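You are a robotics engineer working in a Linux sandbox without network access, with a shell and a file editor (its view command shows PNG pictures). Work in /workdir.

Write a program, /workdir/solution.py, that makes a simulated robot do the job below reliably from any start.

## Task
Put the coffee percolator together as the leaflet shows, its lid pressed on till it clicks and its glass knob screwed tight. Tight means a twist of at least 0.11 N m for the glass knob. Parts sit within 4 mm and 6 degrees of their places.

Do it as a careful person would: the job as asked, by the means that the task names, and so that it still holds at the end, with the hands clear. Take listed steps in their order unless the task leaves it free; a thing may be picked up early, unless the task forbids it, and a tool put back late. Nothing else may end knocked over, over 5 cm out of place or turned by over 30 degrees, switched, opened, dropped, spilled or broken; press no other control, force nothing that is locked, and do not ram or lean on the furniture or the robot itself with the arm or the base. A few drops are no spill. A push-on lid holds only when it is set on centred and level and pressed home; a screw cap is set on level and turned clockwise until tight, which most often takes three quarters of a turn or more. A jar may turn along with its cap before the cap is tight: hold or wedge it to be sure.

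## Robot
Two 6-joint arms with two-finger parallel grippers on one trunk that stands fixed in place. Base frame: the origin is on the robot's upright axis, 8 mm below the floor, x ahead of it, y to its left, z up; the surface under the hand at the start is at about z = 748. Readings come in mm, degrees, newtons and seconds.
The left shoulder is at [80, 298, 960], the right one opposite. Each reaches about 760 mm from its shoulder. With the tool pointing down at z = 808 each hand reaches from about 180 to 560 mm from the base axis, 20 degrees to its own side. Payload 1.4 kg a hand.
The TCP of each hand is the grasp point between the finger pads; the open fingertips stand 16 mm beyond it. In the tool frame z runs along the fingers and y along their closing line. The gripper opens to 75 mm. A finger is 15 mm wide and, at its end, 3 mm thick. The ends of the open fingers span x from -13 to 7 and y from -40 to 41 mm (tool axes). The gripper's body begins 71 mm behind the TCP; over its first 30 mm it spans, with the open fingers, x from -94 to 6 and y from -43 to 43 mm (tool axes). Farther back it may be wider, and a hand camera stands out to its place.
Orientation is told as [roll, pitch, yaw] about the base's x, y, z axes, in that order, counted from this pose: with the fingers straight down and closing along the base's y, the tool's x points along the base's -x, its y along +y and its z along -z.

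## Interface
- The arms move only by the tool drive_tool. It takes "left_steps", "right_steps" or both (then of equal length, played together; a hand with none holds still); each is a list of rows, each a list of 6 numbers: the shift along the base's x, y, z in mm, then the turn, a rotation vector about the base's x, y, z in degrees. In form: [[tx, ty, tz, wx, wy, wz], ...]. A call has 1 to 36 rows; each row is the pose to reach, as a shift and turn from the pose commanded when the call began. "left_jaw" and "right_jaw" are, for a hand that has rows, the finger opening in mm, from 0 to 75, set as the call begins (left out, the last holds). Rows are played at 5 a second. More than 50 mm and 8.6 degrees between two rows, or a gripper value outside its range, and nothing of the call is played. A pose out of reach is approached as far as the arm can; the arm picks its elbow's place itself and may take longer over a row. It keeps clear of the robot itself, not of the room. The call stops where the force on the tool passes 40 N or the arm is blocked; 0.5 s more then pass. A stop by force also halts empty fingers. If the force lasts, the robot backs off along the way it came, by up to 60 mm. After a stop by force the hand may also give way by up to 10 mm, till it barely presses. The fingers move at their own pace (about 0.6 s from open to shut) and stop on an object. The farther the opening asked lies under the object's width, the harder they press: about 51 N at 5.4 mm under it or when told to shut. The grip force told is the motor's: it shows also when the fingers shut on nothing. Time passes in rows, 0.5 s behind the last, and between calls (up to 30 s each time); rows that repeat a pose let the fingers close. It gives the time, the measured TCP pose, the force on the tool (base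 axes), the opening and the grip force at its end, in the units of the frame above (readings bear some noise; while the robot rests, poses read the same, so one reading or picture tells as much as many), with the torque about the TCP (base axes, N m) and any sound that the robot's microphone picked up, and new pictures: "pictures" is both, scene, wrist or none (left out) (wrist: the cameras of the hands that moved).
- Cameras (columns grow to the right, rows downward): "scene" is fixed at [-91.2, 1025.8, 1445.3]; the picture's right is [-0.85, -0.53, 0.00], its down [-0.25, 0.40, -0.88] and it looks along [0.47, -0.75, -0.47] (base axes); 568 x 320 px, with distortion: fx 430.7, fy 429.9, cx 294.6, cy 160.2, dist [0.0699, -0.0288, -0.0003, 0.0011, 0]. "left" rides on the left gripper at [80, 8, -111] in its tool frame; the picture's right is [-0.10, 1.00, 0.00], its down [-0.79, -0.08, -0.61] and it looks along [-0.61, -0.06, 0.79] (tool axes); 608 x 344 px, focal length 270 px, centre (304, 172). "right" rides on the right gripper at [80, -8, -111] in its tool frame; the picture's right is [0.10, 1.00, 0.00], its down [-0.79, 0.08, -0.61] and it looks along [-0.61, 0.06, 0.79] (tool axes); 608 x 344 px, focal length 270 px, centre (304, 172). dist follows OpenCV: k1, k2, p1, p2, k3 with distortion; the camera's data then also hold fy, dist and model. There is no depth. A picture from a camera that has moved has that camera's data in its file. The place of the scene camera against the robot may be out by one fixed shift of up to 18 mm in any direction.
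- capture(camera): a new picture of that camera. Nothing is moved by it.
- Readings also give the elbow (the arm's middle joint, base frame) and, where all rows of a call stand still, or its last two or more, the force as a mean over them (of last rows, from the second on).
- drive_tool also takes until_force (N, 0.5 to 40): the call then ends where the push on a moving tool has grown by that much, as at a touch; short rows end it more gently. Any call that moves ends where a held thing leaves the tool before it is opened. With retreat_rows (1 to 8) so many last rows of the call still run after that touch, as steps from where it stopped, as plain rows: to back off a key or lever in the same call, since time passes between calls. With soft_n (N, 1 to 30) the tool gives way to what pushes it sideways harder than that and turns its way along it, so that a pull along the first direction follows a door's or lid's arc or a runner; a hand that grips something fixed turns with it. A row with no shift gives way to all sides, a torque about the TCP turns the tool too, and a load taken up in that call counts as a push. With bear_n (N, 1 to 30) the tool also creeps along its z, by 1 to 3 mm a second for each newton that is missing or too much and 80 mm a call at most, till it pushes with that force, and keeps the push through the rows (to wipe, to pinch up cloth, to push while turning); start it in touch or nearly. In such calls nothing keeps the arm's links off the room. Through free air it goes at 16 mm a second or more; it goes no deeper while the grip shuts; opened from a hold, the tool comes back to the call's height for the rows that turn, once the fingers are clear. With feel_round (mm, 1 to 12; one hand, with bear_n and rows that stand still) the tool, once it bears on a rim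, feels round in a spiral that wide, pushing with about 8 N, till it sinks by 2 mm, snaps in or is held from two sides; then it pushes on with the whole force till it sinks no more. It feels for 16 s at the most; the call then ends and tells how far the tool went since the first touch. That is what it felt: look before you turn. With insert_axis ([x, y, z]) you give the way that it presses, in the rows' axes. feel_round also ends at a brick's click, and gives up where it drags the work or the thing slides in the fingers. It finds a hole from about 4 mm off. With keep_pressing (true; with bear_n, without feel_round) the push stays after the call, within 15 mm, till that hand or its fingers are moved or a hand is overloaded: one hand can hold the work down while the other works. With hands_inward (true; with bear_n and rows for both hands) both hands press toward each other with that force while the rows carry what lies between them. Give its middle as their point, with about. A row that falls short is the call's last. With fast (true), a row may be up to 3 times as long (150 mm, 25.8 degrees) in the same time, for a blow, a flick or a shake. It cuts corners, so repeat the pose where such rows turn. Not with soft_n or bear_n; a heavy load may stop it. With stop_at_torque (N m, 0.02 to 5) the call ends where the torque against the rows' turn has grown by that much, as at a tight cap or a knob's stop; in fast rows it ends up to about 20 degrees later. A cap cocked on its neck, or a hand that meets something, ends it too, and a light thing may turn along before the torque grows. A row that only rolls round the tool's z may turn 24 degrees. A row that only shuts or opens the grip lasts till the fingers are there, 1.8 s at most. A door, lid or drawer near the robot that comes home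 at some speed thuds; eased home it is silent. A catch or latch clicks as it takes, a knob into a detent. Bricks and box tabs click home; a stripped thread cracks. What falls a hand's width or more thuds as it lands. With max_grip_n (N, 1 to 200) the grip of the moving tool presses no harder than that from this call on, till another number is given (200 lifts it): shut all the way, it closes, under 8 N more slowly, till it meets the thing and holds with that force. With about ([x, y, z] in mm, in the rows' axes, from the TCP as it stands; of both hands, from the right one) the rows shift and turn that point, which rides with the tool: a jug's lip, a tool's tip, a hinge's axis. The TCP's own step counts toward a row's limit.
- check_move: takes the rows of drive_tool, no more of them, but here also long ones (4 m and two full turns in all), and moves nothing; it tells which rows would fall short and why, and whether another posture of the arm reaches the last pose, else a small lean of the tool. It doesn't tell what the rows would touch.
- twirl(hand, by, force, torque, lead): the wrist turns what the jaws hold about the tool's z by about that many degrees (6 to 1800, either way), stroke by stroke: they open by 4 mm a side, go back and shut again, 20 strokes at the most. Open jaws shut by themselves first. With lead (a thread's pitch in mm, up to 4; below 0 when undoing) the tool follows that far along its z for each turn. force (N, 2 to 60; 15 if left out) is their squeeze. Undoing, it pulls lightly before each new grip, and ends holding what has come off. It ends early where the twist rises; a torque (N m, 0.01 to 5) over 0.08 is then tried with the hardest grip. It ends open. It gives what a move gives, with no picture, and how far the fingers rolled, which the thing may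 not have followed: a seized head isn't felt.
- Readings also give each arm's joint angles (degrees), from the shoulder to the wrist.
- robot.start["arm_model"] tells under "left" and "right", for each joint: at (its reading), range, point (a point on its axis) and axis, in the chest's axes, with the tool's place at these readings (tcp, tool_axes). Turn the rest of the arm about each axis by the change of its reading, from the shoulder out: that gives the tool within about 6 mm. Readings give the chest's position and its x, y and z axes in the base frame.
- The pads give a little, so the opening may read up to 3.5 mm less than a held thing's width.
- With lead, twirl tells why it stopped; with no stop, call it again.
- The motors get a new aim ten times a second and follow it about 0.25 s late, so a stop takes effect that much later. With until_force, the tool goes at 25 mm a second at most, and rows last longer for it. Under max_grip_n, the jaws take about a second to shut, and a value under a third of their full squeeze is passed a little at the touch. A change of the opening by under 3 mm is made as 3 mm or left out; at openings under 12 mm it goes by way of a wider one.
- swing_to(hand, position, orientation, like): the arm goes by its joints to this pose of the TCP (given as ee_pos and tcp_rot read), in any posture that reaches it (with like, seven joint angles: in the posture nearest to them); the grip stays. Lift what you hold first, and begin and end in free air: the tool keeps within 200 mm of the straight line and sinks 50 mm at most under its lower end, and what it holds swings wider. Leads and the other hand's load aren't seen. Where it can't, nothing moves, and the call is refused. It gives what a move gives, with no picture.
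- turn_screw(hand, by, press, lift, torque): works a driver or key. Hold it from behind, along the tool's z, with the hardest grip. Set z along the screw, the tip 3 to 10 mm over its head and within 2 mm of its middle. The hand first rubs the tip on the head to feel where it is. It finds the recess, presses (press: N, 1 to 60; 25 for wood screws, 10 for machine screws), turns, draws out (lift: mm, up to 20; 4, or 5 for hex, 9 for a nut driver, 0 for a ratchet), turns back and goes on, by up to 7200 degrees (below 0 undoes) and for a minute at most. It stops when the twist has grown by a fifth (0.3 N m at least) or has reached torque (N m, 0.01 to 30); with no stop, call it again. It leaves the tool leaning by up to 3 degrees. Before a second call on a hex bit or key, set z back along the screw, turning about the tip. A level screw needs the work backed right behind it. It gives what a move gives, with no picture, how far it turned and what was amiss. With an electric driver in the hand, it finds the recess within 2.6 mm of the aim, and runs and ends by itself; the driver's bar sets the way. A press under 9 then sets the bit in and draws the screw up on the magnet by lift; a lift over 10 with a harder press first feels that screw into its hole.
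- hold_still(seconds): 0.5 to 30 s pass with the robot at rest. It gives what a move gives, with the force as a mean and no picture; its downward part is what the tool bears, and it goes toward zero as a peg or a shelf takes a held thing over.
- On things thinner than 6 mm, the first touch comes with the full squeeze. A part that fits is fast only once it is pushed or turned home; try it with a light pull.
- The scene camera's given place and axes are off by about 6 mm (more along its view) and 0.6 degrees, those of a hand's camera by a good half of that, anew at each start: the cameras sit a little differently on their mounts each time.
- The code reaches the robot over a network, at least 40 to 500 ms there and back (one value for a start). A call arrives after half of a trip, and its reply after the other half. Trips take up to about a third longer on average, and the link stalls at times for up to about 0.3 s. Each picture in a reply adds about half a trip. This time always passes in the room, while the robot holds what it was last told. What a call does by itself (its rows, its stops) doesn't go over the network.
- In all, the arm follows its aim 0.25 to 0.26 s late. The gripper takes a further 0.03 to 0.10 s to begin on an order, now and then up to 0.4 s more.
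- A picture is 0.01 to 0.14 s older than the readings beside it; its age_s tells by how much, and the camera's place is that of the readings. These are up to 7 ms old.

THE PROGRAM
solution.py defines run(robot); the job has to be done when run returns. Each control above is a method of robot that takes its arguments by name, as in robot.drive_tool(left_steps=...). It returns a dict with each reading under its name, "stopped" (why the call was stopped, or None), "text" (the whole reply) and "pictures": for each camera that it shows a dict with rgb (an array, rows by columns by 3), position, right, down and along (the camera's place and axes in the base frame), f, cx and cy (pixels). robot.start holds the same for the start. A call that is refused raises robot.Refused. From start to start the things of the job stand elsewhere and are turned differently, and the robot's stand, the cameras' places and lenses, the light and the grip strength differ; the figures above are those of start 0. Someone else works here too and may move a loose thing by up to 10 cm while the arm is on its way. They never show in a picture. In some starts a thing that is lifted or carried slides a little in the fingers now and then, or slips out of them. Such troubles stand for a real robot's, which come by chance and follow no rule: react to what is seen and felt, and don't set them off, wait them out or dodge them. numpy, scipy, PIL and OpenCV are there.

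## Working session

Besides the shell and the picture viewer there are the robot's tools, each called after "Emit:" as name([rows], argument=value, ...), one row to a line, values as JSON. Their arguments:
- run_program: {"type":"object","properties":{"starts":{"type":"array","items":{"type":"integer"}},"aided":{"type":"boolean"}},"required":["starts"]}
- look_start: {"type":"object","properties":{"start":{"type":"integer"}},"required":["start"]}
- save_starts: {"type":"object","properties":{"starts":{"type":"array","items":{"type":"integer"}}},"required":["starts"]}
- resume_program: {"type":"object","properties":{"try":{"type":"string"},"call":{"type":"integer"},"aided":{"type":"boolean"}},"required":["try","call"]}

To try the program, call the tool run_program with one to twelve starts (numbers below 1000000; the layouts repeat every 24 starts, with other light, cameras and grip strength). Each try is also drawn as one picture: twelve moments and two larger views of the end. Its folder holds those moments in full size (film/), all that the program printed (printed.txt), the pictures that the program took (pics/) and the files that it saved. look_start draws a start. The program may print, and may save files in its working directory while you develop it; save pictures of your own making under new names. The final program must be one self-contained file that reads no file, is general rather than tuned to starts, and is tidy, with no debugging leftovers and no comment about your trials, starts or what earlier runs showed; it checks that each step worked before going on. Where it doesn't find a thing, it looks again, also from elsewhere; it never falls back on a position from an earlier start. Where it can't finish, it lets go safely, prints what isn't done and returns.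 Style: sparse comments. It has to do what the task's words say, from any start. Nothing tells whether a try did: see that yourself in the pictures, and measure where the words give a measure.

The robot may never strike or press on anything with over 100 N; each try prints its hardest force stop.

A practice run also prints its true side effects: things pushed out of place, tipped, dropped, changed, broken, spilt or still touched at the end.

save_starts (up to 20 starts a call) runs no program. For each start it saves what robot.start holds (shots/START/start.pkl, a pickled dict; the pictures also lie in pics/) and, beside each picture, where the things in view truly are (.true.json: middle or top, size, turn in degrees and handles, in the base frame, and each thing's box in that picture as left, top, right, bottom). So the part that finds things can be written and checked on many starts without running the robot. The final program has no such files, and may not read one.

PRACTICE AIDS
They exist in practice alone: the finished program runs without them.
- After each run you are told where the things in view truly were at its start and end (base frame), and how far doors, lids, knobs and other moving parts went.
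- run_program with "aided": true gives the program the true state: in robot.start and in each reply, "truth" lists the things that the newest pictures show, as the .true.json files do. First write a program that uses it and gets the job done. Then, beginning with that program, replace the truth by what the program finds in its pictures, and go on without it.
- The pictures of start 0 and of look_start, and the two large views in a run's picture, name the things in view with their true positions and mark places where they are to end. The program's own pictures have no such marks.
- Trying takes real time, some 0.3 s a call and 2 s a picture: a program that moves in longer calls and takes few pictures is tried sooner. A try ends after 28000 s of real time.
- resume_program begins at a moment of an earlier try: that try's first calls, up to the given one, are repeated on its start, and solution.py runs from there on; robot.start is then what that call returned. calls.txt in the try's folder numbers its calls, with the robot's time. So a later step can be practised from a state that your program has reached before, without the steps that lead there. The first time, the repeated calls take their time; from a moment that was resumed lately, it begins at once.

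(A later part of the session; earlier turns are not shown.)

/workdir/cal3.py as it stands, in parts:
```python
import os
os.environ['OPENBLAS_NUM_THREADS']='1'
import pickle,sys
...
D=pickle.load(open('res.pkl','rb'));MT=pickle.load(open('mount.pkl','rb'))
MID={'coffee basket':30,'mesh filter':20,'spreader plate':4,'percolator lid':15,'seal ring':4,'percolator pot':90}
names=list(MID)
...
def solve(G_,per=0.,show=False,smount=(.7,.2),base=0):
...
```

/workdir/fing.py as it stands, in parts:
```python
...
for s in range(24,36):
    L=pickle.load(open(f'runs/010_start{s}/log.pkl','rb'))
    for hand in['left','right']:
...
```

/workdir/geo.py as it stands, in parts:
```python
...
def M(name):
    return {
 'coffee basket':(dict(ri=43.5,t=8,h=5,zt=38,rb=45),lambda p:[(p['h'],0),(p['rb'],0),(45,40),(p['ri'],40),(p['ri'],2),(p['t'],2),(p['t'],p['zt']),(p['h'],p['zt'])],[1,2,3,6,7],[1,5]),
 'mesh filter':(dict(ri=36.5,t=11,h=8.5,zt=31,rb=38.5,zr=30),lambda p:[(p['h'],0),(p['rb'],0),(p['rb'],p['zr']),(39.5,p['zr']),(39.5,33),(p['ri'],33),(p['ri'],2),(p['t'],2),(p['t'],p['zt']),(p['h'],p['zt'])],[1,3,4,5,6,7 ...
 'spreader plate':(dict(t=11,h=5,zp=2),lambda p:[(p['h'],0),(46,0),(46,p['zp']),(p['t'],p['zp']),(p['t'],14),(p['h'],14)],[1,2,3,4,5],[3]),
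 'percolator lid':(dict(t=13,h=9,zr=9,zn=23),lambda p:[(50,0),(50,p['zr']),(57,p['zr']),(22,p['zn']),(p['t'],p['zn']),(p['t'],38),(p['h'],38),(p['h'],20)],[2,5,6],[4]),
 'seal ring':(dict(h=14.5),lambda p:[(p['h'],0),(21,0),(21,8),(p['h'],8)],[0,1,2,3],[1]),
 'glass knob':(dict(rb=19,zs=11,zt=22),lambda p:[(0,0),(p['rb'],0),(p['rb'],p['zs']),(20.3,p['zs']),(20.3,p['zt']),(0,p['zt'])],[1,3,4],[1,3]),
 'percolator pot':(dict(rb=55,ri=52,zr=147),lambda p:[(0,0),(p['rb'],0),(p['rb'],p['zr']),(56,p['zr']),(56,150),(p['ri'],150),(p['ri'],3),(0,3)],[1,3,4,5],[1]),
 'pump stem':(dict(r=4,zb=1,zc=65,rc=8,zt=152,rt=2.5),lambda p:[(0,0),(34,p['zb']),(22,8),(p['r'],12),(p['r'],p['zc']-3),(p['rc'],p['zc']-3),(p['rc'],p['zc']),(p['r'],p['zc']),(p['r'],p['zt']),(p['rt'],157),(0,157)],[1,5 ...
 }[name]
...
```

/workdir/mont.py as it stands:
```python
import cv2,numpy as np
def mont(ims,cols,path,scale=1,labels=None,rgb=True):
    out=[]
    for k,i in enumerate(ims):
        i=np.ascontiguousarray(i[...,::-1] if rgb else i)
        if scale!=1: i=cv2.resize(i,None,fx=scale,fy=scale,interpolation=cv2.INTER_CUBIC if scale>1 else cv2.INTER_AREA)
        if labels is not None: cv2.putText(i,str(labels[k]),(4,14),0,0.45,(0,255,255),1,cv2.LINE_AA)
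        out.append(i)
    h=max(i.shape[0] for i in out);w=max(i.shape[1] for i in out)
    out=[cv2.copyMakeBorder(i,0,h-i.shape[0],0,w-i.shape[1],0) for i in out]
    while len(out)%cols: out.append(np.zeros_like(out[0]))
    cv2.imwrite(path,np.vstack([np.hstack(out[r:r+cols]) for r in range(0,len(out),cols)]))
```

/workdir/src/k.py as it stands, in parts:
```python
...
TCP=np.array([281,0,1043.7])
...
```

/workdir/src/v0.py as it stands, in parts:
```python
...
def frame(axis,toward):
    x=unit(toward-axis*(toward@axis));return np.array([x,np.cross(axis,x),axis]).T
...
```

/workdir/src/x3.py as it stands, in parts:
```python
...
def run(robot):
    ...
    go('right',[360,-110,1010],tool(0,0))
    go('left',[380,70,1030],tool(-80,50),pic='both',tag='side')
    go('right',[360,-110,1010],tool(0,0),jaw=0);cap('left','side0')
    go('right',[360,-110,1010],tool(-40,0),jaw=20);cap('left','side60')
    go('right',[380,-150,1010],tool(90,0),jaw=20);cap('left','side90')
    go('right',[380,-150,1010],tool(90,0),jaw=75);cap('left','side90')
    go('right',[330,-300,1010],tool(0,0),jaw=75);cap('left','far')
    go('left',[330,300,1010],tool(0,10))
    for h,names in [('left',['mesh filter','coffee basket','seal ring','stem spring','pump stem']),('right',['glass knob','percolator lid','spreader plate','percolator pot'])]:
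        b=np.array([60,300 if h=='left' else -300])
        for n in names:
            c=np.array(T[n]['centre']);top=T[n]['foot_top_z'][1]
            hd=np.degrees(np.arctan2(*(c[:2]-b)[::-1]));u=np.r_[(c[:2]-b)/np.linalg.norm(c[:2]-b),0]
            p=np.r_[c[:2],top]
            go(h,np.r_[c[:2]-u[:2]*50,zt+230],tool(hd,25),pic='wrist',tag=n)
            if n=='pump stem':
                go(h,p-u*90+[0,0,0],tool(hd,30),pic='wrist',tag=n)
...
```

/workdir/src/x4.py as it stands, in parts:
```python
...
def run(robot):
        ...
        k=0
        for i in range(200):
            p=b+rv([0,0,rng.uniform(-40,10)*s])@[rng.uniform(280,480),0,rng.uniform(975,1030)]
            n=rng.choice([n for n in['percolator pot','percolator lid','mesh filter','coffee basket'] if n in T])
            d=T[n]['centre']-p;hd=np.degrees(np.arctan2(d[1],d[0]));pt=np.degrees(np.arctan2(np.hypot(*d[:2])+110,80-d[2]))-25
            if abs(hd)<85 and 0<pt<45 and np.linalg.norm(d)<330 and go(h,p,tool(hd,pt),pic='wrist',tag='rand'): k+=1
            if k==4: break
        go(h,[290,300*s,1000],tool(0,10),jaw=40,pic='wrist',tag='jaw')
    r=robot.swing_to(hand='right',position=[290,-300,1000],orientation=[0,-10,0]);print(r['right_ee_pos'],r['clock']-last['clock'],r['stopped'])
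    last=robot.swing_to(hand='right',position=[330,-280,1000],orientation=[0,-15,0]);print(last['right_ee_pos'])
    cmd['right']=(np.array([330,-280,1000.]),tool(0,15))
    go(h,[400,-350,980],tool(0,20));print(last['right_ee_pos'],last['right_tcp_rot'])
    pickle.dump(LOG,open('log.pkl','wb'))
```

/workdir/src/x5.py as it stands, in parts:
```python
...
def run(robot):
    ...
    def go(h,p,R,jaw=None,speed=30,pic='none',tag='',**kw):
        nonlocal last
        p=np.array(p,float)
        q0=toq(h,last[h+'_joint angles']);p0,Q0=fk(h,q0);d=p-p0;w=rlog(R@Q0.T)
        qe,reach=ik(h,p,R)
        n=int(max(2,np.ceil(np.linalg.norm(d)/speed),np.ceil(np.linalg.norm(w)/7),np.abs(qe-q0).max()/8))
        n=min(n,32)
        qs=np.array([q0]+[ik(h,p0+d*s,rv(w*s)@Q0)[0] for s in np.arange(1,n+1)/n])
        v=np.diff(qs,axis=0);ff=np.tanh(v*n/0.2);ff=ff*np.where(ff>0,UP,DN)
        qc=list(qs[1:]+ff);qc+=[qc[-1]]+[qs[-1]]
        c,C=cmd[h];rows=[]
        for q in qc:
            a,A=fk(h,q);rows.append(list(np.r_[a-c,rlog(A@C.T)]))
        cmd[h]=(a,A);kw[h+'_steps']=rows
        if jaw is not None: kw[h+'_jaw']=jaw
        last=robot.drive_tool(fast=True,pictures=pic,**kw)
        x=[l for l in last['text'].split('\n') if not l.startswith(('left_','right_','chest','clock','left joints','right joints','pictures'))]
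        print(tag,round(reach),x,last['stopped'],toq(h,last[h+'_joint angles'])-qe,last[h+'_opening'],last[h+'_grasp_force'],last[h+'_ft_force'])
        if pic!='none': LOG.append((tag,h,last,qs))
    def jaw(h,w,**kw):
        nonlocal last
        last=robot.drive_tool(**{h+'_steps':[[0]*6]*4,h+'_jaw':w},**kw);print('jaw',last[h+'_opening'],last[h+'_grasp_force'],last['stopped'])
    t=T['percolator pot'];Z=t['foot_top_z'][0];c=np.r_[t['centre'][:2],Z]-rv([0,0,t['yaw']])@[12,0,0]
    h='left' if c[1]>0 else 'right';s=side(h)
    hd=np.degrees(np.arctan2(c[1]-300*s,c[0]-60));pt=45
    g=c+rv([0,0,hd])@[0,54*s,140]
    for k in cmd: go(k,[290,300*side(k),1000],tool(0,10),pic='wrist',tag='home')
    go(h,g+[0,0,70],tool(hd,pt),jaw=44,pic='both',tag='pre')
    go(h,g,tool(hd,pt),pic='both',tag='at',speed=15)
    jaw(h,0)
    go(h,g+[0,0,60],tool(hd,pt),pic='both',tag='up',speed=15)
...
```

View /workdir/pics/m.png

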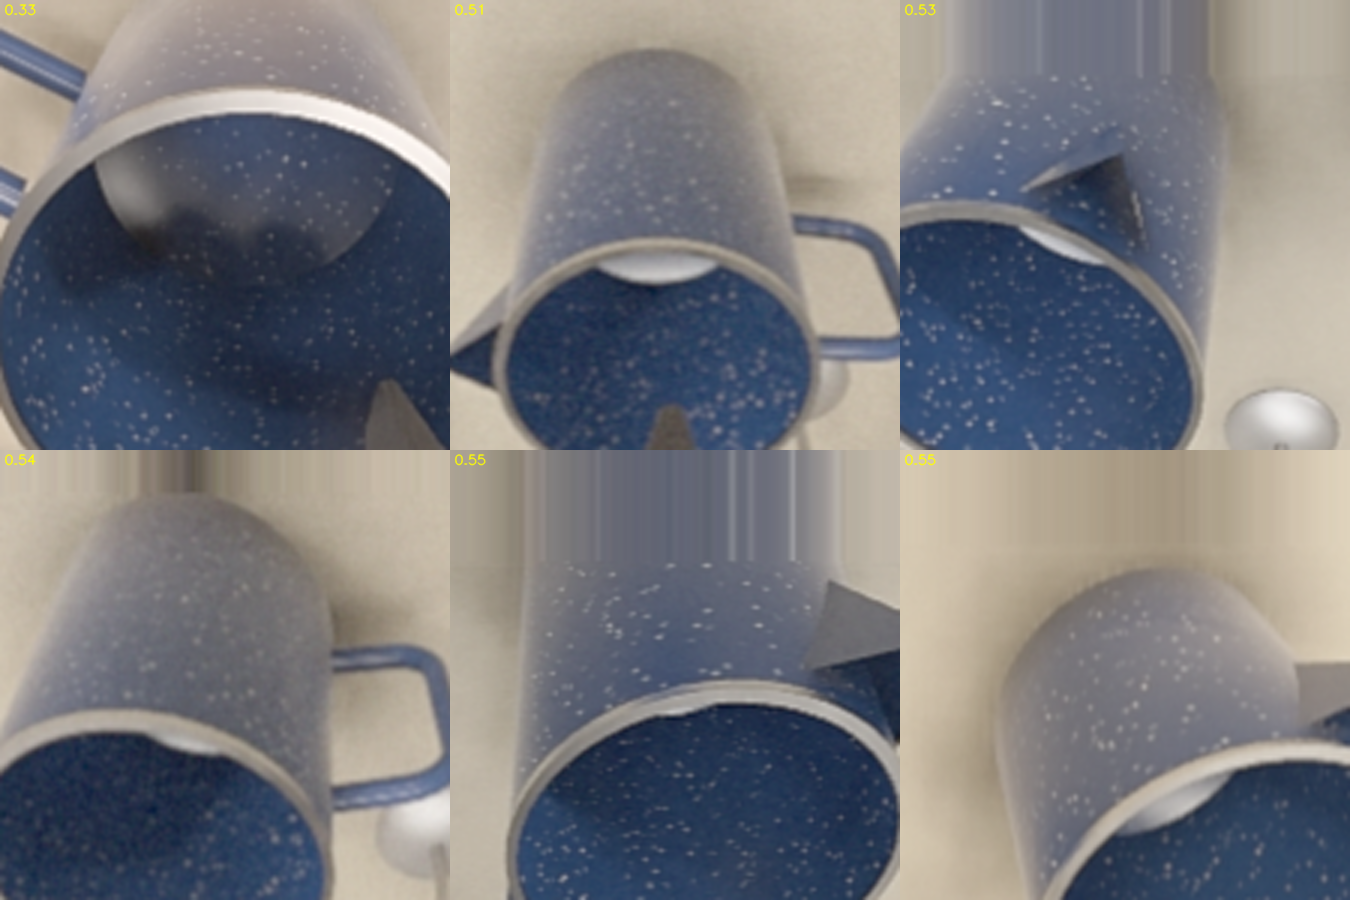

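```bash
mkdir -p /workdir/mod && cd /workdir && cat > mod/00_base.py <<'E'
"""Assembles the coffee percolator with two arms, guided by the hand cameras.

Lengths are in mm, angles in degrees, poses are 4x4 matrices in the base frame.
"""
from dataclasses import dataclass, field
from functools import cached_property, lru_cache
from itertools import product

import cv2
import numpy as np
from scipy.spatial.transform import Rotation

RAD = np.pi / 180
UP = np.array([0.0, 0.0, 1.0])
DOWNWARD = np.diag([-1.0, 1.0, -1.0, 1.0])
norm = np.linalg.norm


class Setback(Exception):
    """A step did not work out."""


# ---------------------------------------------------------------- geometry

def unit(v):
    return v / (norm(v, axis=-1, keepdims=True) + 1e-12)


def pose(shift=(0, 0, 0), turn=(0, 0, 0)):
    X = np.eye(4)
    X[:3, :3] = cv2.Rodrigues(np.array(turn, float) * RAD)[0]
    X[:3, 3] = shift
    return X


def motion(step):
    return pose(step[:3], step[3:])


def twist(X):
    return np.r_[X[:3, 3], Rotation.from_matrix(X[:3, :3]).as_rotvec(degrees=True)]


def inv(X):
    return np.linalg.inv(X)


def apply(X, points):
    return np.asarray(points) @ X[:3, :3].T + X[:3, 3]


def shifted(X, shift):
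    return pose(shift) @ X


def skew(v):
    return np.array([[0, -v[2], v[1]], [v[2], 0, -v[0]], [-v[1], v[0], 0]])


def carry(source, target):
    """Maps a small motion given in one frame to the same motion in another."""
    X = inv(target) @ source
    M = np.zeros((6, 6))
    M[:3, :3] = M[3:, 3:] = X[:3, :3]
    M[:3, 3:] = skew(X[:3, 3]) @ X[:3, :3] * RAD
    return M


def tool_pose(place, heading, pitch):
    return pose(place, (0, 0, heading)) @ pose(turn=(0, -pitch, 0)) @ DOWNWARD


def bearing(v):
    return np.arctan2(v[..., 1], v[..., 0]) / RAD


def direction(angle):
    angle = np.asarray(angle) * RAD
    return np.stack([np.cos(angle), np.sin(angle), 0 * angle], -1)


def tilt(X):
    return np.arccos(np.clip(X[2, 2], -1, 1)) / RAD


def between(A, B, share):
    X = pose(turn=twist(B @ inv(A))[3:] * share) @ A
    X[:3, 3] = A[:3, 3] + (B[:3, 3] - A[:3, 3]) * share
    return X


def grid(*axes):
    return np.stack(np.meshgrid(*axes, indexing="ij"), -1).reshape(-1, len(axes)).astype(float)


def span(reach, step):
    return np.arange(-reach, reach + step / 2, step)


E
cat > mod/10_shapes.py <<'E'
# ---------------------------------------------------------------- the parts

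BLUE, GOLD, RED, GREY, TABLE = range(8, 13)
POT_HEIGHT = 150.0


@dataclass(eq=False)
class Shape:
    """A solid of revolution. Its rims, walls and faces are indices into the (r, z) profile."""
    name: str
    profile: np.ndarray
    rims: tuple
    walls: tuple
    faces: tuple
    colour: int

    def __post_init__(self):
        self.profile = np.array(self.profile, float)
        self.radius, self.height = self.profile.max(0)

    def hides(self, points, eye):
        length = norm(eye - points, axis=1, keepdims=True)
        ray = (eye - points) / length
        r, z = self.profile.T
        dr, dz = (np.roll(self.profile, -1, 0) - self.profile).T
        dz = np.where(abs(dz) < 1e-3, 1e-3, dz)
        r0, r1 = r + dr / dz * (points[:, 2:] - z), dr / dz * ray[:, 2:]
        a = (ray[:, :2] ** 2).sum(1, keepdims=True) - r1 * r1
        b = (points[:, :2] * ray[:, :2]).sum(1, keepdims=True) - r0 * r1
        c = (points[:, :2] ** 2).sum(1, keepdims=True) - r0 * r0
        disc = b * b - a * c
        hidden = np.zeros(len(points), bool)
        for sign in (-1, 1):
            t = (-b + sign * np.sqrt(np.maximum(disc, 0))) / (a + 1e-12)
            s = (points[:, 2:] + t * ray[:, 2:] - z) / dz
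            hidden |= ((disc > 0) & (t > 0.5) & (t < length) & (s >= 0) & (s <= 1)).any(1)
        return hidden

    def edges(self, eye, step):
        """Points and tangents of the edges that are seen from the eye."""
        points, tangents = [], []
        for i in self.rims:
            r, z = self.profile[i]
            n = int(np.clip(2 * np.pi * r / step, 8, 160))
            angle = bearing(eye) + (np.arange(n) + 0.5) * 360 / n
            points.append(r * direction(angle) + z * UP)
            tangents.append(direction(angle + 90))
        away = norm(eye[:2]) + 1e-6
        for i in self.walls:
            (r, z), (dr, dz) = self.profile[i], self.profile[i + 1] - self.profile[i]
            cosine = (r + dr / dz * (eye[2] - z)) / away
            if abs(cosine) < 1:
                n = int(np.clip(np.hypot(dr, dz) * away / norm(eye) / step, 1, 40))
                s = (np.arange(n)[:, None] + 0.5) / n
                for sign in (-1, 1):
                    out = direction(bearing(eye) + sign * np.arccos(cosine) / RAD)
                    points.append((r + s * dr) * out + (z + s * dz) * UP)
                    tangents.append(np.tile(unit(dr * out + dz * UP), (n, 1)))
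        points, tangents = np.vstack(points), np.vstack(tangents)
        seen = ~self.hides(points, eye)
        return points[seen], tangents[seen]

    @cached_property
    def skin(self):
        spots = [self.profile[i] * (1 - s) + self.profile[i + 1] * s for i in self.faces for s in (0.3, 0.7)]
        return np.vstack([r * direction(np.arange(0, 360, 30) + 15 * k) + z * UP for k, (r, z) in enumerate(spots)])

    @cached_property
    def hull(self):
        return np.vstack([r * direction(np.arange(0, 360, 20)) + z * UP for r, z in self.profile])

    @lru_cache(maxsize=4000)
    def pattern(self, away, above):
        """Edges, coloured spots and surrounding table as seen from a camera at (away, 0, above)."""
        eye = np.array([away, 0.0, above])
        around = (self.radius + 8) * direction(np.arange(0, 360, 24))
        step = np.clip(self.radius / 5, 2, 10)
        return *self.edges(eye, step), self.skin[~self.hides(self.skin, eye)], around[~self.hides(around, eye)]


POT = Shape("pot", [(0, 0), (55, 0), (55, 146.7), (56, 146.7), (56, 150), (52.4, 150), (52.4, 90), (52.4, 3), (0, 3)],
            (1, 3, 4, 5), (1,), (1, 5), BLUE)
STEM = Shape("stem", [(0, 0), (34, 1), (22, 8), (3.9, 12), (3.9, 63), (7.2, 63), (7.2, 66), (3.9, 66), (3.9, 154.5),
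                      (2, 157), (0, 157)], (1, 5, 6, 9), (3, 7, 8), (1, 2), GREY)
SPRING = Shape("spring", [(5, 0), (7.3, 0), (7.3, 20), (5, 20)], (1, 2), (1,), (1, 2), GREY)
BASKET = Shape("basket", [(4.5, 0), (45, 0), (45, 40), (43.7, 40), (43.7, 2), (7.5, 2), (7.5, 38.8), (4.5, 38.8)],
               (1, 2, 3, 6, 7), (1, 5), (3, 4), GREY)
FILTER = Shape("filter", [(8, 0), (38, 0), (38, 30.3), (39.5, 30.3), (39.5, 33), (36.5, 33), (36.5, 2), (10.8, 2),
                          (10.8, 33), (8, 33)], (1, 3, 4, 5, 7, 8), (1, 7), (1, 5, 6), GOLD)
PLATE = Shape("plate", [(4.3, 0), (46, 0), (46, 3), (11, 3), (11, 14), (4.3, 14)], (1, 2, 3, 4, 5), (3,), (2,), GREY)
LID = Shape("lid", [(50, 0), (50, 10.3), (57, 10.3), (22, 23), (12.8, 23), (12.8, 38), (8.8, 38), (8.8, 20)],
            (2, 5, 6), (4,), (2,), BLUE)
RING = Shape("seal ring", [(14.6, 0), (21, 0), (21, 8), (14.6, 8)], (0, 1, 2, 3), (1,), (1, 2), RED)
KNOB = Shape("knob", [(0, 0), (18, 0), (18, 13.6), (20.3, 13.6), (20.3, 24.6), (0, 24.6)], (1, 3, 4), (1, 3), (3, 4), GREY)
PARTS = (STEM, SPRING, BASKET, FILTER, PLATE, LID, RING, KNOB)


@dataclass(eq=False)
class Thing:
    """A part at a pose, with the pose expected of it and how far it may lie from that."""
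    shape: Shape
    X: np.ndarray
    slack: tuple = (60, 60, 0.2, 0.1, 0.1, 1)
    on_table: bool = True
    expected: np.ndarray = field(init=False)

    def __post_init__(self):
        self.expected = self.X.copy()

    @property
    def foot(self):
        return self.X[:3, 3]

    @property
    def top(self):
        return apply(self.X, self.shape.height * UP)


E
cat > mod/20_kin.py <<'E'
# ---------------------------------------------------------------- the arms' build

JOINT_POINTS = np.array([(60, 0, 919.1), (80, 0, 960), (80, 0, 1224), (325, 0, 1284), (325, 0, 1210), (325, 0, 1210)])
JOINT_AXES = np.array([(0, 0, 1), (0, 1, 0), (0, 1, 0), (0, 1, 0), (-1, 0, 0), (0, 0, -1)], float)
LINKS = [pose(step) for step in np.diff(np.vstack([JOINT_POINTS, (281, 0, 1043.7)]), axis=0)]
UPPER_ARM, FOREARM, FULL_STRETCH = 264.0, np.hypot(245, 60), 503.0
JOINT_LOW = np.array([-120, -60, -75, -140, -80, -112])
JOINT_HIGH = np.array([120, 112, 70, -5, 80, 112])

# A finger in the tool frame, y counted from its pad.
FINGER_EDGE = np.array([(6, 20.64, -45), (6, 14.4, -30), (6, 10.19, -20), (6, 6.18, -10), (6, 4.5, 0), (6, 1.83, 15),
                        (6, 0.67, 16), (6, -0.78, 16), (-5, -0.66, 16), (-13, -0.81, 7), (-27, -0.4, -11),
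                        (-42, 0.68, -28)]) - (-0.8, 0, 3.2)
FINGER_PIECES = (np.vstack([FINGER_EDGE[3:11], (-27, 4, -14)]),
                 np.array([(6.8, -0.7, -13), (6.8, 6.2, -13), (-27, -0.4, -14), (-27, 4, -14), (6.8, 28, -59),
                           (6.8, 0, -71), (6.8, 20, -71), (-55, 0, -43), (-55, 14, -58), (-55, 0, -71)]),
                 np.array([(-55, 0, -43), (-95, 0, -54), (-95, 6, -54), (-55, 14, -58), (-55, 14, -71), (-95, 0, -71),
                           (-55, 0, -71), (-95, 6, -71)]))
HAND_PIECES = (grid((-94, 6), (-44, 44), (-101, -70)), grid((-80, -8), (-36, 36), (-200, -101)))
CAMERA_PIECES = (grid((62, 100), (-22, 22), (-132, -96)), grid((-8, 80), (-16, 16), (-150, -122)))


def hand_pieces(opening):
    return [(piece + (0, opening / 2, 0)) * (1, sign, 1) for piece in FINGER_PIECES for sign in (-1, 1)] + list(HAND_PIECES)


def chain(side, q, errors=None):
    """The frames of the six joints and of the tool, each with a small error of its own if given."""
    X = pose(JOINT_POINTS[0] + (0, 300 * side, 0))
    frames = []
    for i in range(7):
        if errors is not None:
            X = X @ motion(errors[6 * i:6 * i + 6])
        frames.append(X)
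        if i < 6:
            X = X @ pose(turn=JOINT_AXES[i] * q[i]) @ LINKS[i]
        if i == 5:
            X = X @ DOWNWARD
    return frames


def solve_joints(side, X):
    """Joint angles of the ideal arm for tool poses, and how far these stretch it."""
    wrist = X[..., :3, 3] - 44 * X[..., :3, 0] - 166.3 * X[..., :3, 2] - (60, 300 * side, 960)
    q1 = bearing(wrist)
    R = X[..., :3, :3] @ DOWNWARD[:3, :3]
    out, across = (np.einsum("...i,...ij->...j", direction(q1 + turn), R) for turn in (0, 90))
    lean = np.arctan2(out[..., 2], R[..., 2, 2])
    q5 = np.arcsin(np.clip(across[..., 2], -1, 1))
    q6 = -np.arctan2(across[..., 0], across[..., 1])
    r, z = norm(wrist[..., :2], axis=-1) - 20 + 74 * np.sin(lean), wrist[..., 2] + 74 * np.cos(lean)
    stretch = np.hypot(r, z)
    q2 = np.arctan2(r, z) - np.arccos(np.clip((stretch ** 2 + UPPER_ARM ** 2 - FOREARM ** 2) / (2 * stretch * UPPER_ARM), -1, 1))
    q3 = np.arccos(np.clip((stretch ** 2 - UPPER_ARM ** 2 - FOREARM ** 2) / (2 * UPPER_ARM * FOREARM), -1, 1)) - np.arctan2(245, 60)
    return np.stack([q1 * RAD, q2, q3, lean - q2 - q3, q5, q6], -1) / RAD, stretch


def link_error_weights():
    """Inverse covariance of the link errors. Most lies in the wrist, and leaves the TCP right at one posture."""
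    sigma = np.tile([0.6, 0.6, 0.6, 0.3, 0.2, 0.2], (7, 1))
    sigma[3, 4], sigma[4, 3], sigma[5, 5], sigma[6, 1], sigma[0, 4] = 2.5, 1.5, 2.0, 2.5, 0.4
    frames = chain(0, [0, 26, 4, -30, 0, 0])
    spread = np.eye(42)
    for i in (3, 4, 5):
        spread[:3, 6 * i + 3:6 * i + 6] = -carry(frames[i], pose(frames[6][:3, 3]))[:3, 3:]
    spread *= sigma.ravel()
    return inv(spread @ spread.T)


LINK_ERROR_WEIGHTS = link_error_weights()


class Limb:
    """What is known of one arm's true build."""

    def __init__(self, name):
        self.name = name
        self.side = 1 if name == "left" else -1
        self.root = np.array([60.0, 300.0 * self.side, 0.0])
        self.errors = np.zeros(42)
        self.mount = None

    def read_pose(self, reply):
        X = pose(reply[self.name + "_ee_pos"])
        X[:3, :3] = Rotation.from_euler("xyz", reply[self.name + "_tcp_rot"], degrees=True).as_matrix()
        return X @ DOWNWARD

    def read_joints(self, reply):
        return solve_joints(self.side, self.read_pose(reply))[0]

    def tool_at(self, q):
        return chain(self.side, q, self.errors)[6]

    def joints_for(self, X):
        """The joint readings at which the tool truly is at X, or None."""
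        ideal = X
        for _ in range(6):
            q, stretch = solve_joints(self.side, ideal)
            ideal = X @ inv(self.tool_at(q)) @ chain(self.side, q)[6]
        if 170 < stretch < FULL_STRETCH + 6 and (q > JOINT_LOW - 1).all() and (q < JOINT_HIGH + 1).all():
            return q
        return None


E
cat > mod/30_see.py <<'E'
# ---------------------------------------------------------------- seeing

def ramp(x, low, high):
    return np.clip((x - low) / (high - low), 0, 1)


def camera_pose(picture):
    X = pose(picture["position"])
    X[:3, :3] = Rotation.from_matrix(np.array([picture[k] for k in ("right", "down", "along")]).T).as_matrix()
    return X


@dataclass(eq=False)
class Station:
    """Where a picture was taken from."""
    arm: Limb
    q: np.ndarray
    fix: np.ndarray = field(default_factory=lambda: np.zeros(6))

    def frames(self):
        return chain(self.arm.side, self.q, self.arm.errors)

    def camera(self):
        return self.frames()[6] @ motion(self.fix) @ self.arm.mount


class View:
    """A hand camera's picture."""

    def __init__(self, reply, arm, other):
        picture = reply["pictures"][arm.name]
        self.rgb, self.f = picture["rgb"], picture["f"]
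        self.centre = np.array([picture["cx"], picture["cy"]]) - 0.5
        self.arm, self.opening = arm, reply[arm.name + "_opening"]
        if arm.mount is None:
            arm.mount = inv(arm.read_pose(reply)) @ camera_pose(picture)
        self.station = Station(arm, arm.read_joints(reply))
        self.other = Station(other, other.read_joints(reply))
        self.other_opening = reply[other.name + "_opening"]
        rgb = self.rgb.astype("f4")
        grey = rgb.mean(2, keepdims=True)
        self.image = cv2.GaussianBlur(2 * rgb - grey, (0, 0), 0.5)
        self.light = cv2.GaussianBlur(grey, (0, 0), 3) + 20
        self.update()

    def update(self):
        self.X = self.station.camera()
        blocked = np.zeros(self.rgb.shape[:2], "u1")
        beside = inv(self.X) @ self.other.frames()[6]
        pieces = [apply(inv(self.arm.mount), piece) for piece in hand_pieces(self.opening)[:-1]]
        pieces += [apply(beside, piece) for piece in hand_pieces(self.other_opening) + list(CAMERA_PIECES)]
        for piece in pieces:
            if piece[:, 2].min() > 5:
                cv2.fillConvexPoly(blocked, cv2.convexHull(self.project(piece).round().astype("i4")), 1)
        blocked[[0, -1]] = blocked[:, [0, -1]] = 1
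        self.clear = cv2.dilate(blocked, np.ones((7, 7), "u1")) == 0

    def project(self, points):
        return self.centre + self.f * points[..., :2] / np.maximum(points[..., 2:], 1)

    def pixels(self, points):
        return self.project(apply(inv(self.X), points))

    def index(self, uv):
        rows, columns = self.clear.shape
        return np.clip(uv[..., 1] + 0.5, 0, rows - 1).astype(int), np.clip(uv[..., 0] + 0.5, 0, columns - 1).astype(int)

    def without(self, things):
        """The clear pixels that none of these things covers."""
        covered = np.zeros(self.clear.shape, "u1")
        for thing in things:
            rings = apply(inv(self.X) @ thing.X, thing.shape.hull).reshape(-1, 18, 3)
            for pair in np.concatenate([rings[:-1], rings[1:]], 1):
                if pair[:, 2].min() > 5:
                    cv2.fillConvexPoly(covered, cv2.convexHull(self.project(pair).round().astype("i4")), 1)
        return self.clear & (cv2.dilate(covered, np.ones((5, 5), "u1")) == 0)

    @cached_property
    def tint(self):
        """Warmth, greenness and brightness, against those of the cream table."""
        r, g, b = np.log(cv2.GaussianBlur(self.rgb.astype("f4"), (0, 0), 0.9) + 6).transpose(2, 0, 1)
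        tint = np.dstack([r - b, g - (r + b) / 2, (r + g + b) / 3])
        return tint

    @cached_property
    def layers(self):
        """Edge strength in eight directions, then how well each of the parts' colours fits."""
        smooth = cv2.GaussianBlur(self.image, (0, 0), 0.6)
        gx, gy = (cv2.Sobel(smooth, -1, *order, scale=1 / 8) / self.light[..., None] for order in ((1, 0), (0, 1)))
        xx, yy, xy = (cv2.GaussianBlur(p.mean(2), (0, 0), 0.7) for p in (gx * gx, gy * gy, gx * gy))
        total = xx + yy + 0.014 ** 2
        edges = [np.maximum(((xx - yy) * np.cos(a) + 2 * xy * np.sin(a)) / total, 0) ** 2 for a in np.arange(8) * np.pi / 4]
        edges = [e - cv2.blur(e, (21, 21)) for e in edges]
        return (np.array(edges + self.colours()) * 127).astype("i1")

    def colours(self):
        return []

    def match(self, Z, points, tangents, sigma, contrast=0.04):
        """Ties model edges, placed by Z in the camera's frame, to the nearest edges of the picture."""
        x = apply(Z, points)
        uv = self.project(x)
        along = unit(self.project(apply(Z, points + 0.1 * tangents)) - uv)
        normal = along[:, ::-1] * (1, -1)
        offsets = span(round(12 * sigma) / 4 + 0.75, 0.25)
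        lines = uv[:, None] + normal[:, None] * offsets[:, None]
        values = sum(cv2.remap(self.image, (lines + along[:, None] * k).astype("f4"), None, cv2.INTER_LINEAR,
                               borderMode=cv2.BORDER_REPLICATE) for k in (-1.5, -0.5, 0.5, 1.5)) / 4
        slope = norm(values[:, 4:] - values[:, :-4], axis=2) / 3 ** 0.5 / self.light[self.index(uv)][:, None]
        before, middle, after, offsets = slope[:, :-2], slope[:, 1:-1], slope[:, 2:], offsets[3:-3]
        merit = (middle > before) * (middle >= after) * middle ** 2 / (middle ** 2 + contrast ** 2)
        merit *= np.exp(-0.5 * (offsets / sigma) ** 2)
        best = np.arange(len(uv)), merit.argmax(1)
        bend = np.minimum(before[best] - 2 * middle[best] + after[best], -1e-6)
        gap = offsets[best[1]] + np.clip(0.125 * (before[best] - after[best]) / bend, -0.2, 0.2)
        pull = np.c_[normal, -(normal * x[:, :2]).sum(1) / x[:, 2]] * (self.f / x[:, 2:]) @ Z[:3, :3]
        J = np.c_[pull, np.cross(points, pull) * RAD]
        weight = merit[best] / (1 + merit[best].sum() / 30) / max(sigma, 0.8) ** 2
        return Sighting(self.station, Z, J.T @ (J * weight[:, None]), J.T @ (weight * gap), merit[best].mean(), len(uv))

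    def sight(self, thing, sigma, others=()):
        Z = inv(self.X) @ thing.X
        eye = inv(Z)[:3, 3]
        points, tangents = thing.shape.edges(eye, 2.5 * norm(eye - thing.shape.height * UP) / self.f)
        x = apply(Z, points)
        seen = self.clear[self.index(self.project(x))] & (x[:, 2] > 20)
        for other in others:
            if other is not thing and seen.any():
                into = inv(other.X) @ thing.X
                seen[seen] = ~other.shape.hides(apply(into, points[seen]), apply(into, eye))
        if seen.sum() < 8:
            return None
        sighting = self.match(Z, points[seen], tangents[seen], sigma)
        sighting.thing, sighting.share = thing, seen.mean()
        return sighting

    def votes(self, shape, places, clear):
        """For an upright shape at each place: sums and counts of its edges, its colour and table around it."""
        sums = np.zeros((2, 3, len(places)))
        into = inv(self.X).astype("f4")
        middle = apply(into, places + shape.height / 2 * UP)
        margin = self.f * shape.radius / np.maximum(middle[:, 2:], 1)
        near = (middle[:, 2] > 50) & (norm(middle, axis=1) < 620) & (abs(self.project(middle) - self.centre) < self.centre + margin).all(1)
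        eye = self.X[:3, 3] - places
        bins = (norm(eye[:, :2], axis=1) // 30) * 100 + np.clip(eye[:, 2] // 30, 0, 99)
        for key in np.unique(bins[near]):
            chosen = np.flatnonzero(near & (bins == key))
            points, tangents, skin, around = shape.pattern(key // 100 * 30 + 15, key % 100 * 30 + 15)
            facing = bearing(eye[chosen])
            axes = np.stack([direction(facing), direction(facing + 90), np.tile(UP, (len(chosen), 1))], 1) @ into[:3, :3].T
            origin = apply(into, places[chosen])[:, None]
            uv = self.project(origin + points @ axes)
            slant = bearing(self.project(origin + (points + 0.1 * tangents) @ axes) - uv)
            groups = ((uv, np.round(slant / 22.5 + 4).astype(int) % 8), (self.project(origin + skin @ axes), shape.colour),
                      (self.project(origin + around @ axes), TABLE))
            for k, (spots, layer) in enumerate(groups):
                rows, columns = self.index(spots)
                seen = clear[rows, columns] / max(rows.shape[1], 1)
                sums[:, k, chosen] = (self.layers[layer, rows, columns] * seen).sum(1) / 127, seen.sum(1)
        return sums * np.minimum(330 / norm(middle, axis=1), 1) ** 2


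@dataclass(eq=False)
class Sighting:
    """The normal equations of a thing's pose in one picture, about the pose Z."""
    station: Station
    Z: np.ndarray
    H: np.ndarray
    b: np.ndarray
    quality: float
    count: int
    thing: Thing = None
    share: float = 1.0
    misfit: float = 0.0


STATION_SLACK = np.array([0.5, 0.5, 0.5, 0.1, 0.1, 0.1])


def adjust(sightings, table, arms=(), slack=1.0, doubt=np.inf):
    """One least-squares step for the things, the stations and the given arms. Returns the table's height."""
    things, stations = (list(dict.fromkeys(getattr(s, key) for s in sightings)) for key in ("thing", "station"))
    slots, size = {}, 1
    for block in things + stations + list(arms):
        width = 42 if block in arms else 6
        slots[block], size = np.arange(size, size + width), size + width
    H, b = np.zeros((size, size)), np.zeros(size)

    def add(where, J, weight, pull):
        H[np.ix_(where, where)] += J.T @ weight @ J
        b[where] += J.T @ pull

    H[0, 0] = 1e-3 if arms else 1e9
    for thing in things:
        if thing.on_table:
            thing.expected[2, 3] = table
        weight = np.diag(np.array(thing.slack, float) ** -2)
        J = np.c_[np.eye(6), [0, 0, -thing.on_table, 0, 0, 0]]
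        add(np.r_[slots[thing], 0], J, weight, weight @ twist(inv(thing.X) @ thing.expected))
    for station in stations:
        weight = np.diag((STATION_SLACK * slack) ** -2)
        add(slots[station], np.eye(6), weight, -weight @ station.fix)
    for arm in arms:
        add(slots[arm], np.eye(42), LINK_ERROR_WEIGHTS, -LINK_ERROR_WEIGHTS @ arm.errors)
    frames = {station: station.frames() for station in stations}
    for s in sightings:
        station, links = s.station, frames[s.station]
        error = twist(inv(links[6] @ motion(station.fix) @ station.arm.mount @ s.Z) @ s.thing.X)
        pull = s.b - s.H @ error
        s.misfit = pull @ np.linalg.solve(s.H + 1e-3 * np.eye(6), pull) + norm(station.fix / STATION_SLACK / slack) ** 2
        where, J = [slots[s.thing], slots[station]], [np.eye(6), -carry(links[6], s.thing.X)]
        if station.arm in arms:
            where.append(slots[station.arm])
            J += [-carry(link, s.thing.X) for link in links]
        trust = 1 / (1 + s.misfit / doubt)
        add(np.concatenate(where), np.hstack(J), s.H * trust, pull * trust)
    step = np.linalg.solve(H, b)
    for thing in things:
        thing.X = thing.X @ motion(step[slots[thing]])
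    for station in stations:
        station.fix = station.fix + step[slots[station]]
    for arm in arms:
        arm.errors = arm.errors + step[slots[arm]]
    return table + step[0]


def fit(views, things, table, others=(), sigmas=(3, 2, 1.5, 1, 0.8, 0.8), slack=2.0):
    """Draws the things onto their edges in the views."""
    sightings = []
    for sigma in sigmas:
        sightings = [s for view in views for thing in things if (s := view.sight(thing, sigma, [*things, *others]))]
        adjust(sightings, table, slack=slack)
        for view in views:
            view.X = view.station.camera()
    return sightings


def quality(sightings, thing):
    own = [s for s in sightings if s.thing is thing]
    return sum(s.quality * s.count for s in own) / (sum(s.count for s in own) + 3)


def fit_mount(views):
    """Finds where a camera truly sits on its hand, from the outline of the fingers."""
    arm = views[0].arm
    given = inv(arm.mount)
    Z = given
    ends = list(zip(FINGER_EDGE[:-1], FINGER_EDGE[1:], (10, 8, 8, 6, 8, 1, 3, 8, 10, 14, 14)))
    points = np.vstack([a + (np.arange(n)[:, None] + 0.5) / n * (b - a) for a, b, n in ends])
    tangents = np.vstack([np.tile(unit(b - a), (n, 1)) for a, b, n in ends])
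    J = carry(np.eye(4), arm.mount)
    weight = J.T @ np.diag(np.array([3, 3, 3, 0.3, 0.3, 0.3]) ** -2.0) @ J
    for sigma in (10, 8, 6, 4, 3, 2, 2, 1.5, 1, 1, 0.8):
        found = [view.match(Z, (points + (0, view.opening / 2, 0)) * flip, tangents * flip, sigma, 0.2)
                 for view in views for flip in ((1, 1, 1), (1, -1, 1))]
        pull = sum(s.b for s in found) + weight @ twist(inv(Z) @ given)
        Z = Z @ motion(np.linalg.solve(sum(s.H for s in found) + weight, pull))
    arm.mount = inv(Z)


E
mkdir -p dev && cat > dev/lib.py <<'E'
import os
os.environ['OPENBLAS_NUM_THREADS']='1'
import glob,pickle,sys,time
sys.path.insert(0,'/workdir')
from mont import mont
for _f in sorted(glob.glob('/workdir/mod/*.py')): exec(compile(open(_f).read(),_f,'exec'))
cv2.setNumThreads(1)
np.set_printoptions(precision=2,suppress=True,linewidth=190)
NAMES={'percolator pot':POT,'pump stem':STEM,'stem spring':SPRING,'coffee basket':BASKET,'mesh filter':FILTER,'spreader plate':PLATE,'percolator lid':LID,'seal ring':RING,'glass knob':KNOB}
def truths(replies):
    T={}
    for r in replies:
        for t in r.get('truth') or []:
            if t['name'] in NAMES:
                s=NAMES[t['name']];T[s]=pose(np.r_[t['centre'][:2],t['foot_top_z'][0]]-direction(t['yaw'])*12*(s is POT),(0,0,t['yaw']))
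    return T
def draw(v,things,scale=1,gamma=1):
    im=cv2.resize((255*(v.rgb/255)**gamma).astype('u1'),None,fx=scale,fy=scale,interpolation=cv2.INTER_CUBIC)
    for t in things:
        Z=inv(v.X)@t.X;eye=inv(Z)[:3,3];P,_=t.shape.edges(eye,4*norm(eye)/v.f/scale**.5);x=apply(Z,P);uv=v.project(x);ok=v.clear[v.index(uv)]&(x[:,2]>20)
        for o in things:
            if o is not t: I=inv(o.X)@t.X;ok&=~o.shape.hides(apply(I,P),apply(I,eye))
        for q in (uv[ok]+.5)*scale-.5: cv2.circle(im,tuple(np.round(q*4).astype(int)),2,(0,255,0),-1,cv2.LINE_AA,2)
    return im
E
cat > t.py <<'E'
from dev.lib import *
ST={};ims=[]
for s in range(24,36):
    t0=time.time()
    L=pickle.load(open(f'runs/010_start{s}/log.pkl','rb'))
    A={h:Limb(h) for h in('left','right')};O={'left':'right','right':'left'}
    V=[View(r,A[h],A[O[h]]) for tag,h,r,_ in L if tag in('home','survey','rand')]
    for a in A.values(): fit_mount([v for v in V if v.arm is a][:4])
    for v in V: v.update()
    T=truths([l[2] for l in L]);table=T[POT][2,3]
    D=[o for o in pickle.load(open('res.pkl','rb')) if o[0]==s and o[10]>.55]
    idx=[i for i,l in enumerate(L) if l[0] in('home','survey','rand')]
    TH={k:Thing(k,pose(X[:3,3])) for k,X in T.items()};S=[]
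    for o in D:
        if o[1] not in idx: continue
        v=V[idx.index(o[1])];C=pose(o[5]);C[:3,:3]=o[6];Z=inv(C)@pose(o[7],np.cross(UP,o[8])/RAD)
        x=v.sight(Thing(NAMES[o[3]],v.X@Z),.8)
        if x: x.thing=TH[NAMES[o[3]]];S.append(x)
    for d in(1e5,1e3,100,20,20,20): table=adjust(S,table,list(A.values()),doubt=d)
    for v in V: v.update()
    print(s,'%.1fs'%(time.time()-t0),len(S),'misfit',np.percentile([x.misfit for x in S],[50,90]).round(1),*[(TH[k].foot-T[k][:3,3]).round(1) for k in(POT,LID,FILTER,PLATE)])
    for v in V:
        tn=v.tint;ref=[]
        for k in(RING,KNOB,SPRING,FILTER,BASKET):
            uv=v.pixels(TH[k].foot+(k.radius+18)*direction(np.arange(0,360,15)));i=v.index(uv);ref+=list(tn[i][v.without(TH.values())[i]])
        if len(ref)<30: continue
        r0=np.median(ref,0);ST.setdefault('ref',[]).append(r0);ST.setdefault('table',[]).extend(ref-r0)
        for k,t in TH.items():
            P=k.skin[~k.hides(k.skin,v.X[:3,3]-t.foot)];i=v.index(v.pixels(t.foot+P));ST.setdefault(k.name,[]).extend(tn[i][v.without([o for o in TH.values() if o is not t])[i]]-r0)
    if s in(24,25):
        for v in V[0:12:4]: im=draw(v,list(TH.values()));im[cv2.Canny(v.clear.astype('u1')*255,50,100)>0]=(255,0,255);ims.append(im)
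        print(np.array(ST['ref'][-16:]).T)
for k,x in ST.items(): print(k,*np.percentile(x,[2,10,50,90,98],0).T)
mont(ims,2,'pics/m.png')
E
python3 t.py
```

```text
24 0.4s 44 misfit [ 5.9 13.4] [ 0.8 -1.4  0.3] [ 1.  -2.9  0.2] [-2.  -1.1  0.2] [ 1.6 -2.2  0.1]
[[0.22 0.25 0.24 0.23 0.23 0.25 0.23 0.25 0.24 0.25 0.23 0.24 0.24 0.24 0.25 0.24]
 [0.03 0.04 0.04 0.04 0.04 0.03 0.04 0.04 0.03 0.03 0.03 0.03 0.03 0.03 0.03 0.03]
 [5.25 5.03 5.08 5.18 5.14 5.13 5.18 5.07 5.03 5.06 5.15 5.21 5.12 5.22 5.08 5.15]]
25 0.4s 42 misfit [3.1 9.3] [ 0.1  0.2 -1.7] [ 0.  -1.2 -1.8] [-0.5  0.7 -1.7] [ 0.1 -0.3 -1.9]
[[0.23 0.24 0.24 0.24 0.25 0.24 0.22 0.28 0.21 0.22 0.22 0.28 0.28 0.28 0.28 0.28]
 [0.03 0.03 0.03 0.03 0.03 0.03 0.04 0.04 0.04 0.04 0.04 0.04 0.04 0.04 0.04 0.04]
 [5.15 5.21 5.12 5.22 5.08 5.15 5.05 5.09 5.15 5.04 5.02 5.14 5.02 5.07 5.14 5.16]]
26 0.4s 42 misfit [ 6.6 22.3] [-0.1 -0.1 -4.7] [ 0.9 -0.3 -4.9] [-0.1  0.6 -4.6] [ 0.7 -0.2 -4.9]
27 0.4s 40 misfit [ 6.6 22.1] [ 1.1  0.6 -1.7] [ 0.7 -0.4 -1.8] [ 0.4 -0.2 -1.8] [ 2.1 -0.1 -1.8]
28 0.4s 42 misfit [ 4.5 13.6] [ 2.4  0.1 -3. ] [-1.4 -2.6 -3.1] [ 0.3  0.3 -2.9] [-0.7 -3.3 -3.1]
29 0.4s 33 misfit [ 5.7 10.3] [ 3.5 -1.3  2.6] [ 3.3 -0.9  2.6] [2.  1.8 2.6] [ 2.5 -0.5  2.5]
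30 0.4s 50 misfit [ 6.7 11.1] [ 0.8 -1.9 -1.8] [ 0.4 -2.  -2. ] [ 0.8 -0.3 -2. ] [ 1.2 -2.1 -2.2]
31 0.4s 30 misfit [3.4 9.1] [ 1.4 -0.7 -2.8] [ 1.8 -2.  -3. ] [ 1.7  2.2 -2.9] [ 2.8 -1.7 -2.9]
32 0.4s 41 misfit [ 4.5 13.1] [ 1.6 -0.2 -1.1] [ 0.  -0.2 -1.4] [ 0.1  1.8 -1.4] [ 1.1 -0.1 -1.5]
33 0.4s 36 misfit [ 8.4 39.1] [2.7 2.5 0.3] [ 0.8  0.8 -0. ] [ 0.1  2.7 -0.1] [-0.1  1.3 -0.2]
34 0.3s 29 misfit [ 7.  34.2] [ 5.1  0.7 -0.5] [ 0.9 -2.  -0.9] [-0.5  3.5 -0.8] [0. 0. 0.]
35 0.4s 43 misfit [ 5.  11.1] [ 3.7  0.3 -2.2] [ 0.9  0.  -2.3] [ 1.8  1.4 -2.3] [ 1.4 -0.7 -2.3]
ref [0.12 0.13 0.23 0.3  0.32] [0.01 0.02 0.04 0.04 0.05] [4.86 4.91 5.08 5.18 5.23]
table [-0.02 -0.01  0.    0.01  0.03] [-0.01 -0.    0.    0.    0.01] [-0.21 -0.1   0.    0.07  0.11]
pot [-1.34 -1.26 -0.64 -0.18 -0.09] [-0.13 -0.11 -0.09 -0.04 -0.03] [-1.79 -1.53 -0.98 -0.43 -0.23]
stem [-0.23 -0.18 -0.11 -0.04 -0.01] [-0.05 -0.04 -0.03 -0.01 -0.  ] [-0.45 -0.33 -0.13  0.25  0.38]
spring [-0.13 -0.09 -0.02  0.01  0.03] [-0.03 -0.03 -0.01  0.    0.01] [-0.71 -0.53 -0.22  0.01  0.08]
basket [-0.19 -0.17 -0.15 -0.1  -0.06] [-0.05 -0.05 -0.04 -0.03 -0.02] [-1.05 -0.79 -0.31 -0.01  0.25]
filter [0.18 0.33 0.56 0.78 0.92] [0.01 0.05 0.13 0.16 0.19] [-1.55 -1.35 -0.7  -0.34 -0.24]
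plate [-0.19 -0.15 -0.13 -0.1  -0.08] [-0.05 -0.04 -0.03 -0.03 -0.02] [-0.33 -0.25 -0.14 -0.05  0.01]
seal ring [0.06 0.25 0.64 0.84 1.  ] [-0.42 -0.39 -0.29 -0.11 -0.06] [-1.24 -0.91 -0.56 -0.29 -0.11]
lid [-1.02 -0.96 -0.85 -0.46 -0.29] [-0.13 -0.12 -0.1  -0.08 -0.06] [-0.8  -0.72 -0.59 -0.24  0.  ]
knob [-0.18 -0.16 -0.12 -0.03 -0.  ] [-0.03 -0.02 -0.    0.01  0.01] [-0.45 -0.33 -0.17 -0.02  0.1 ]
```

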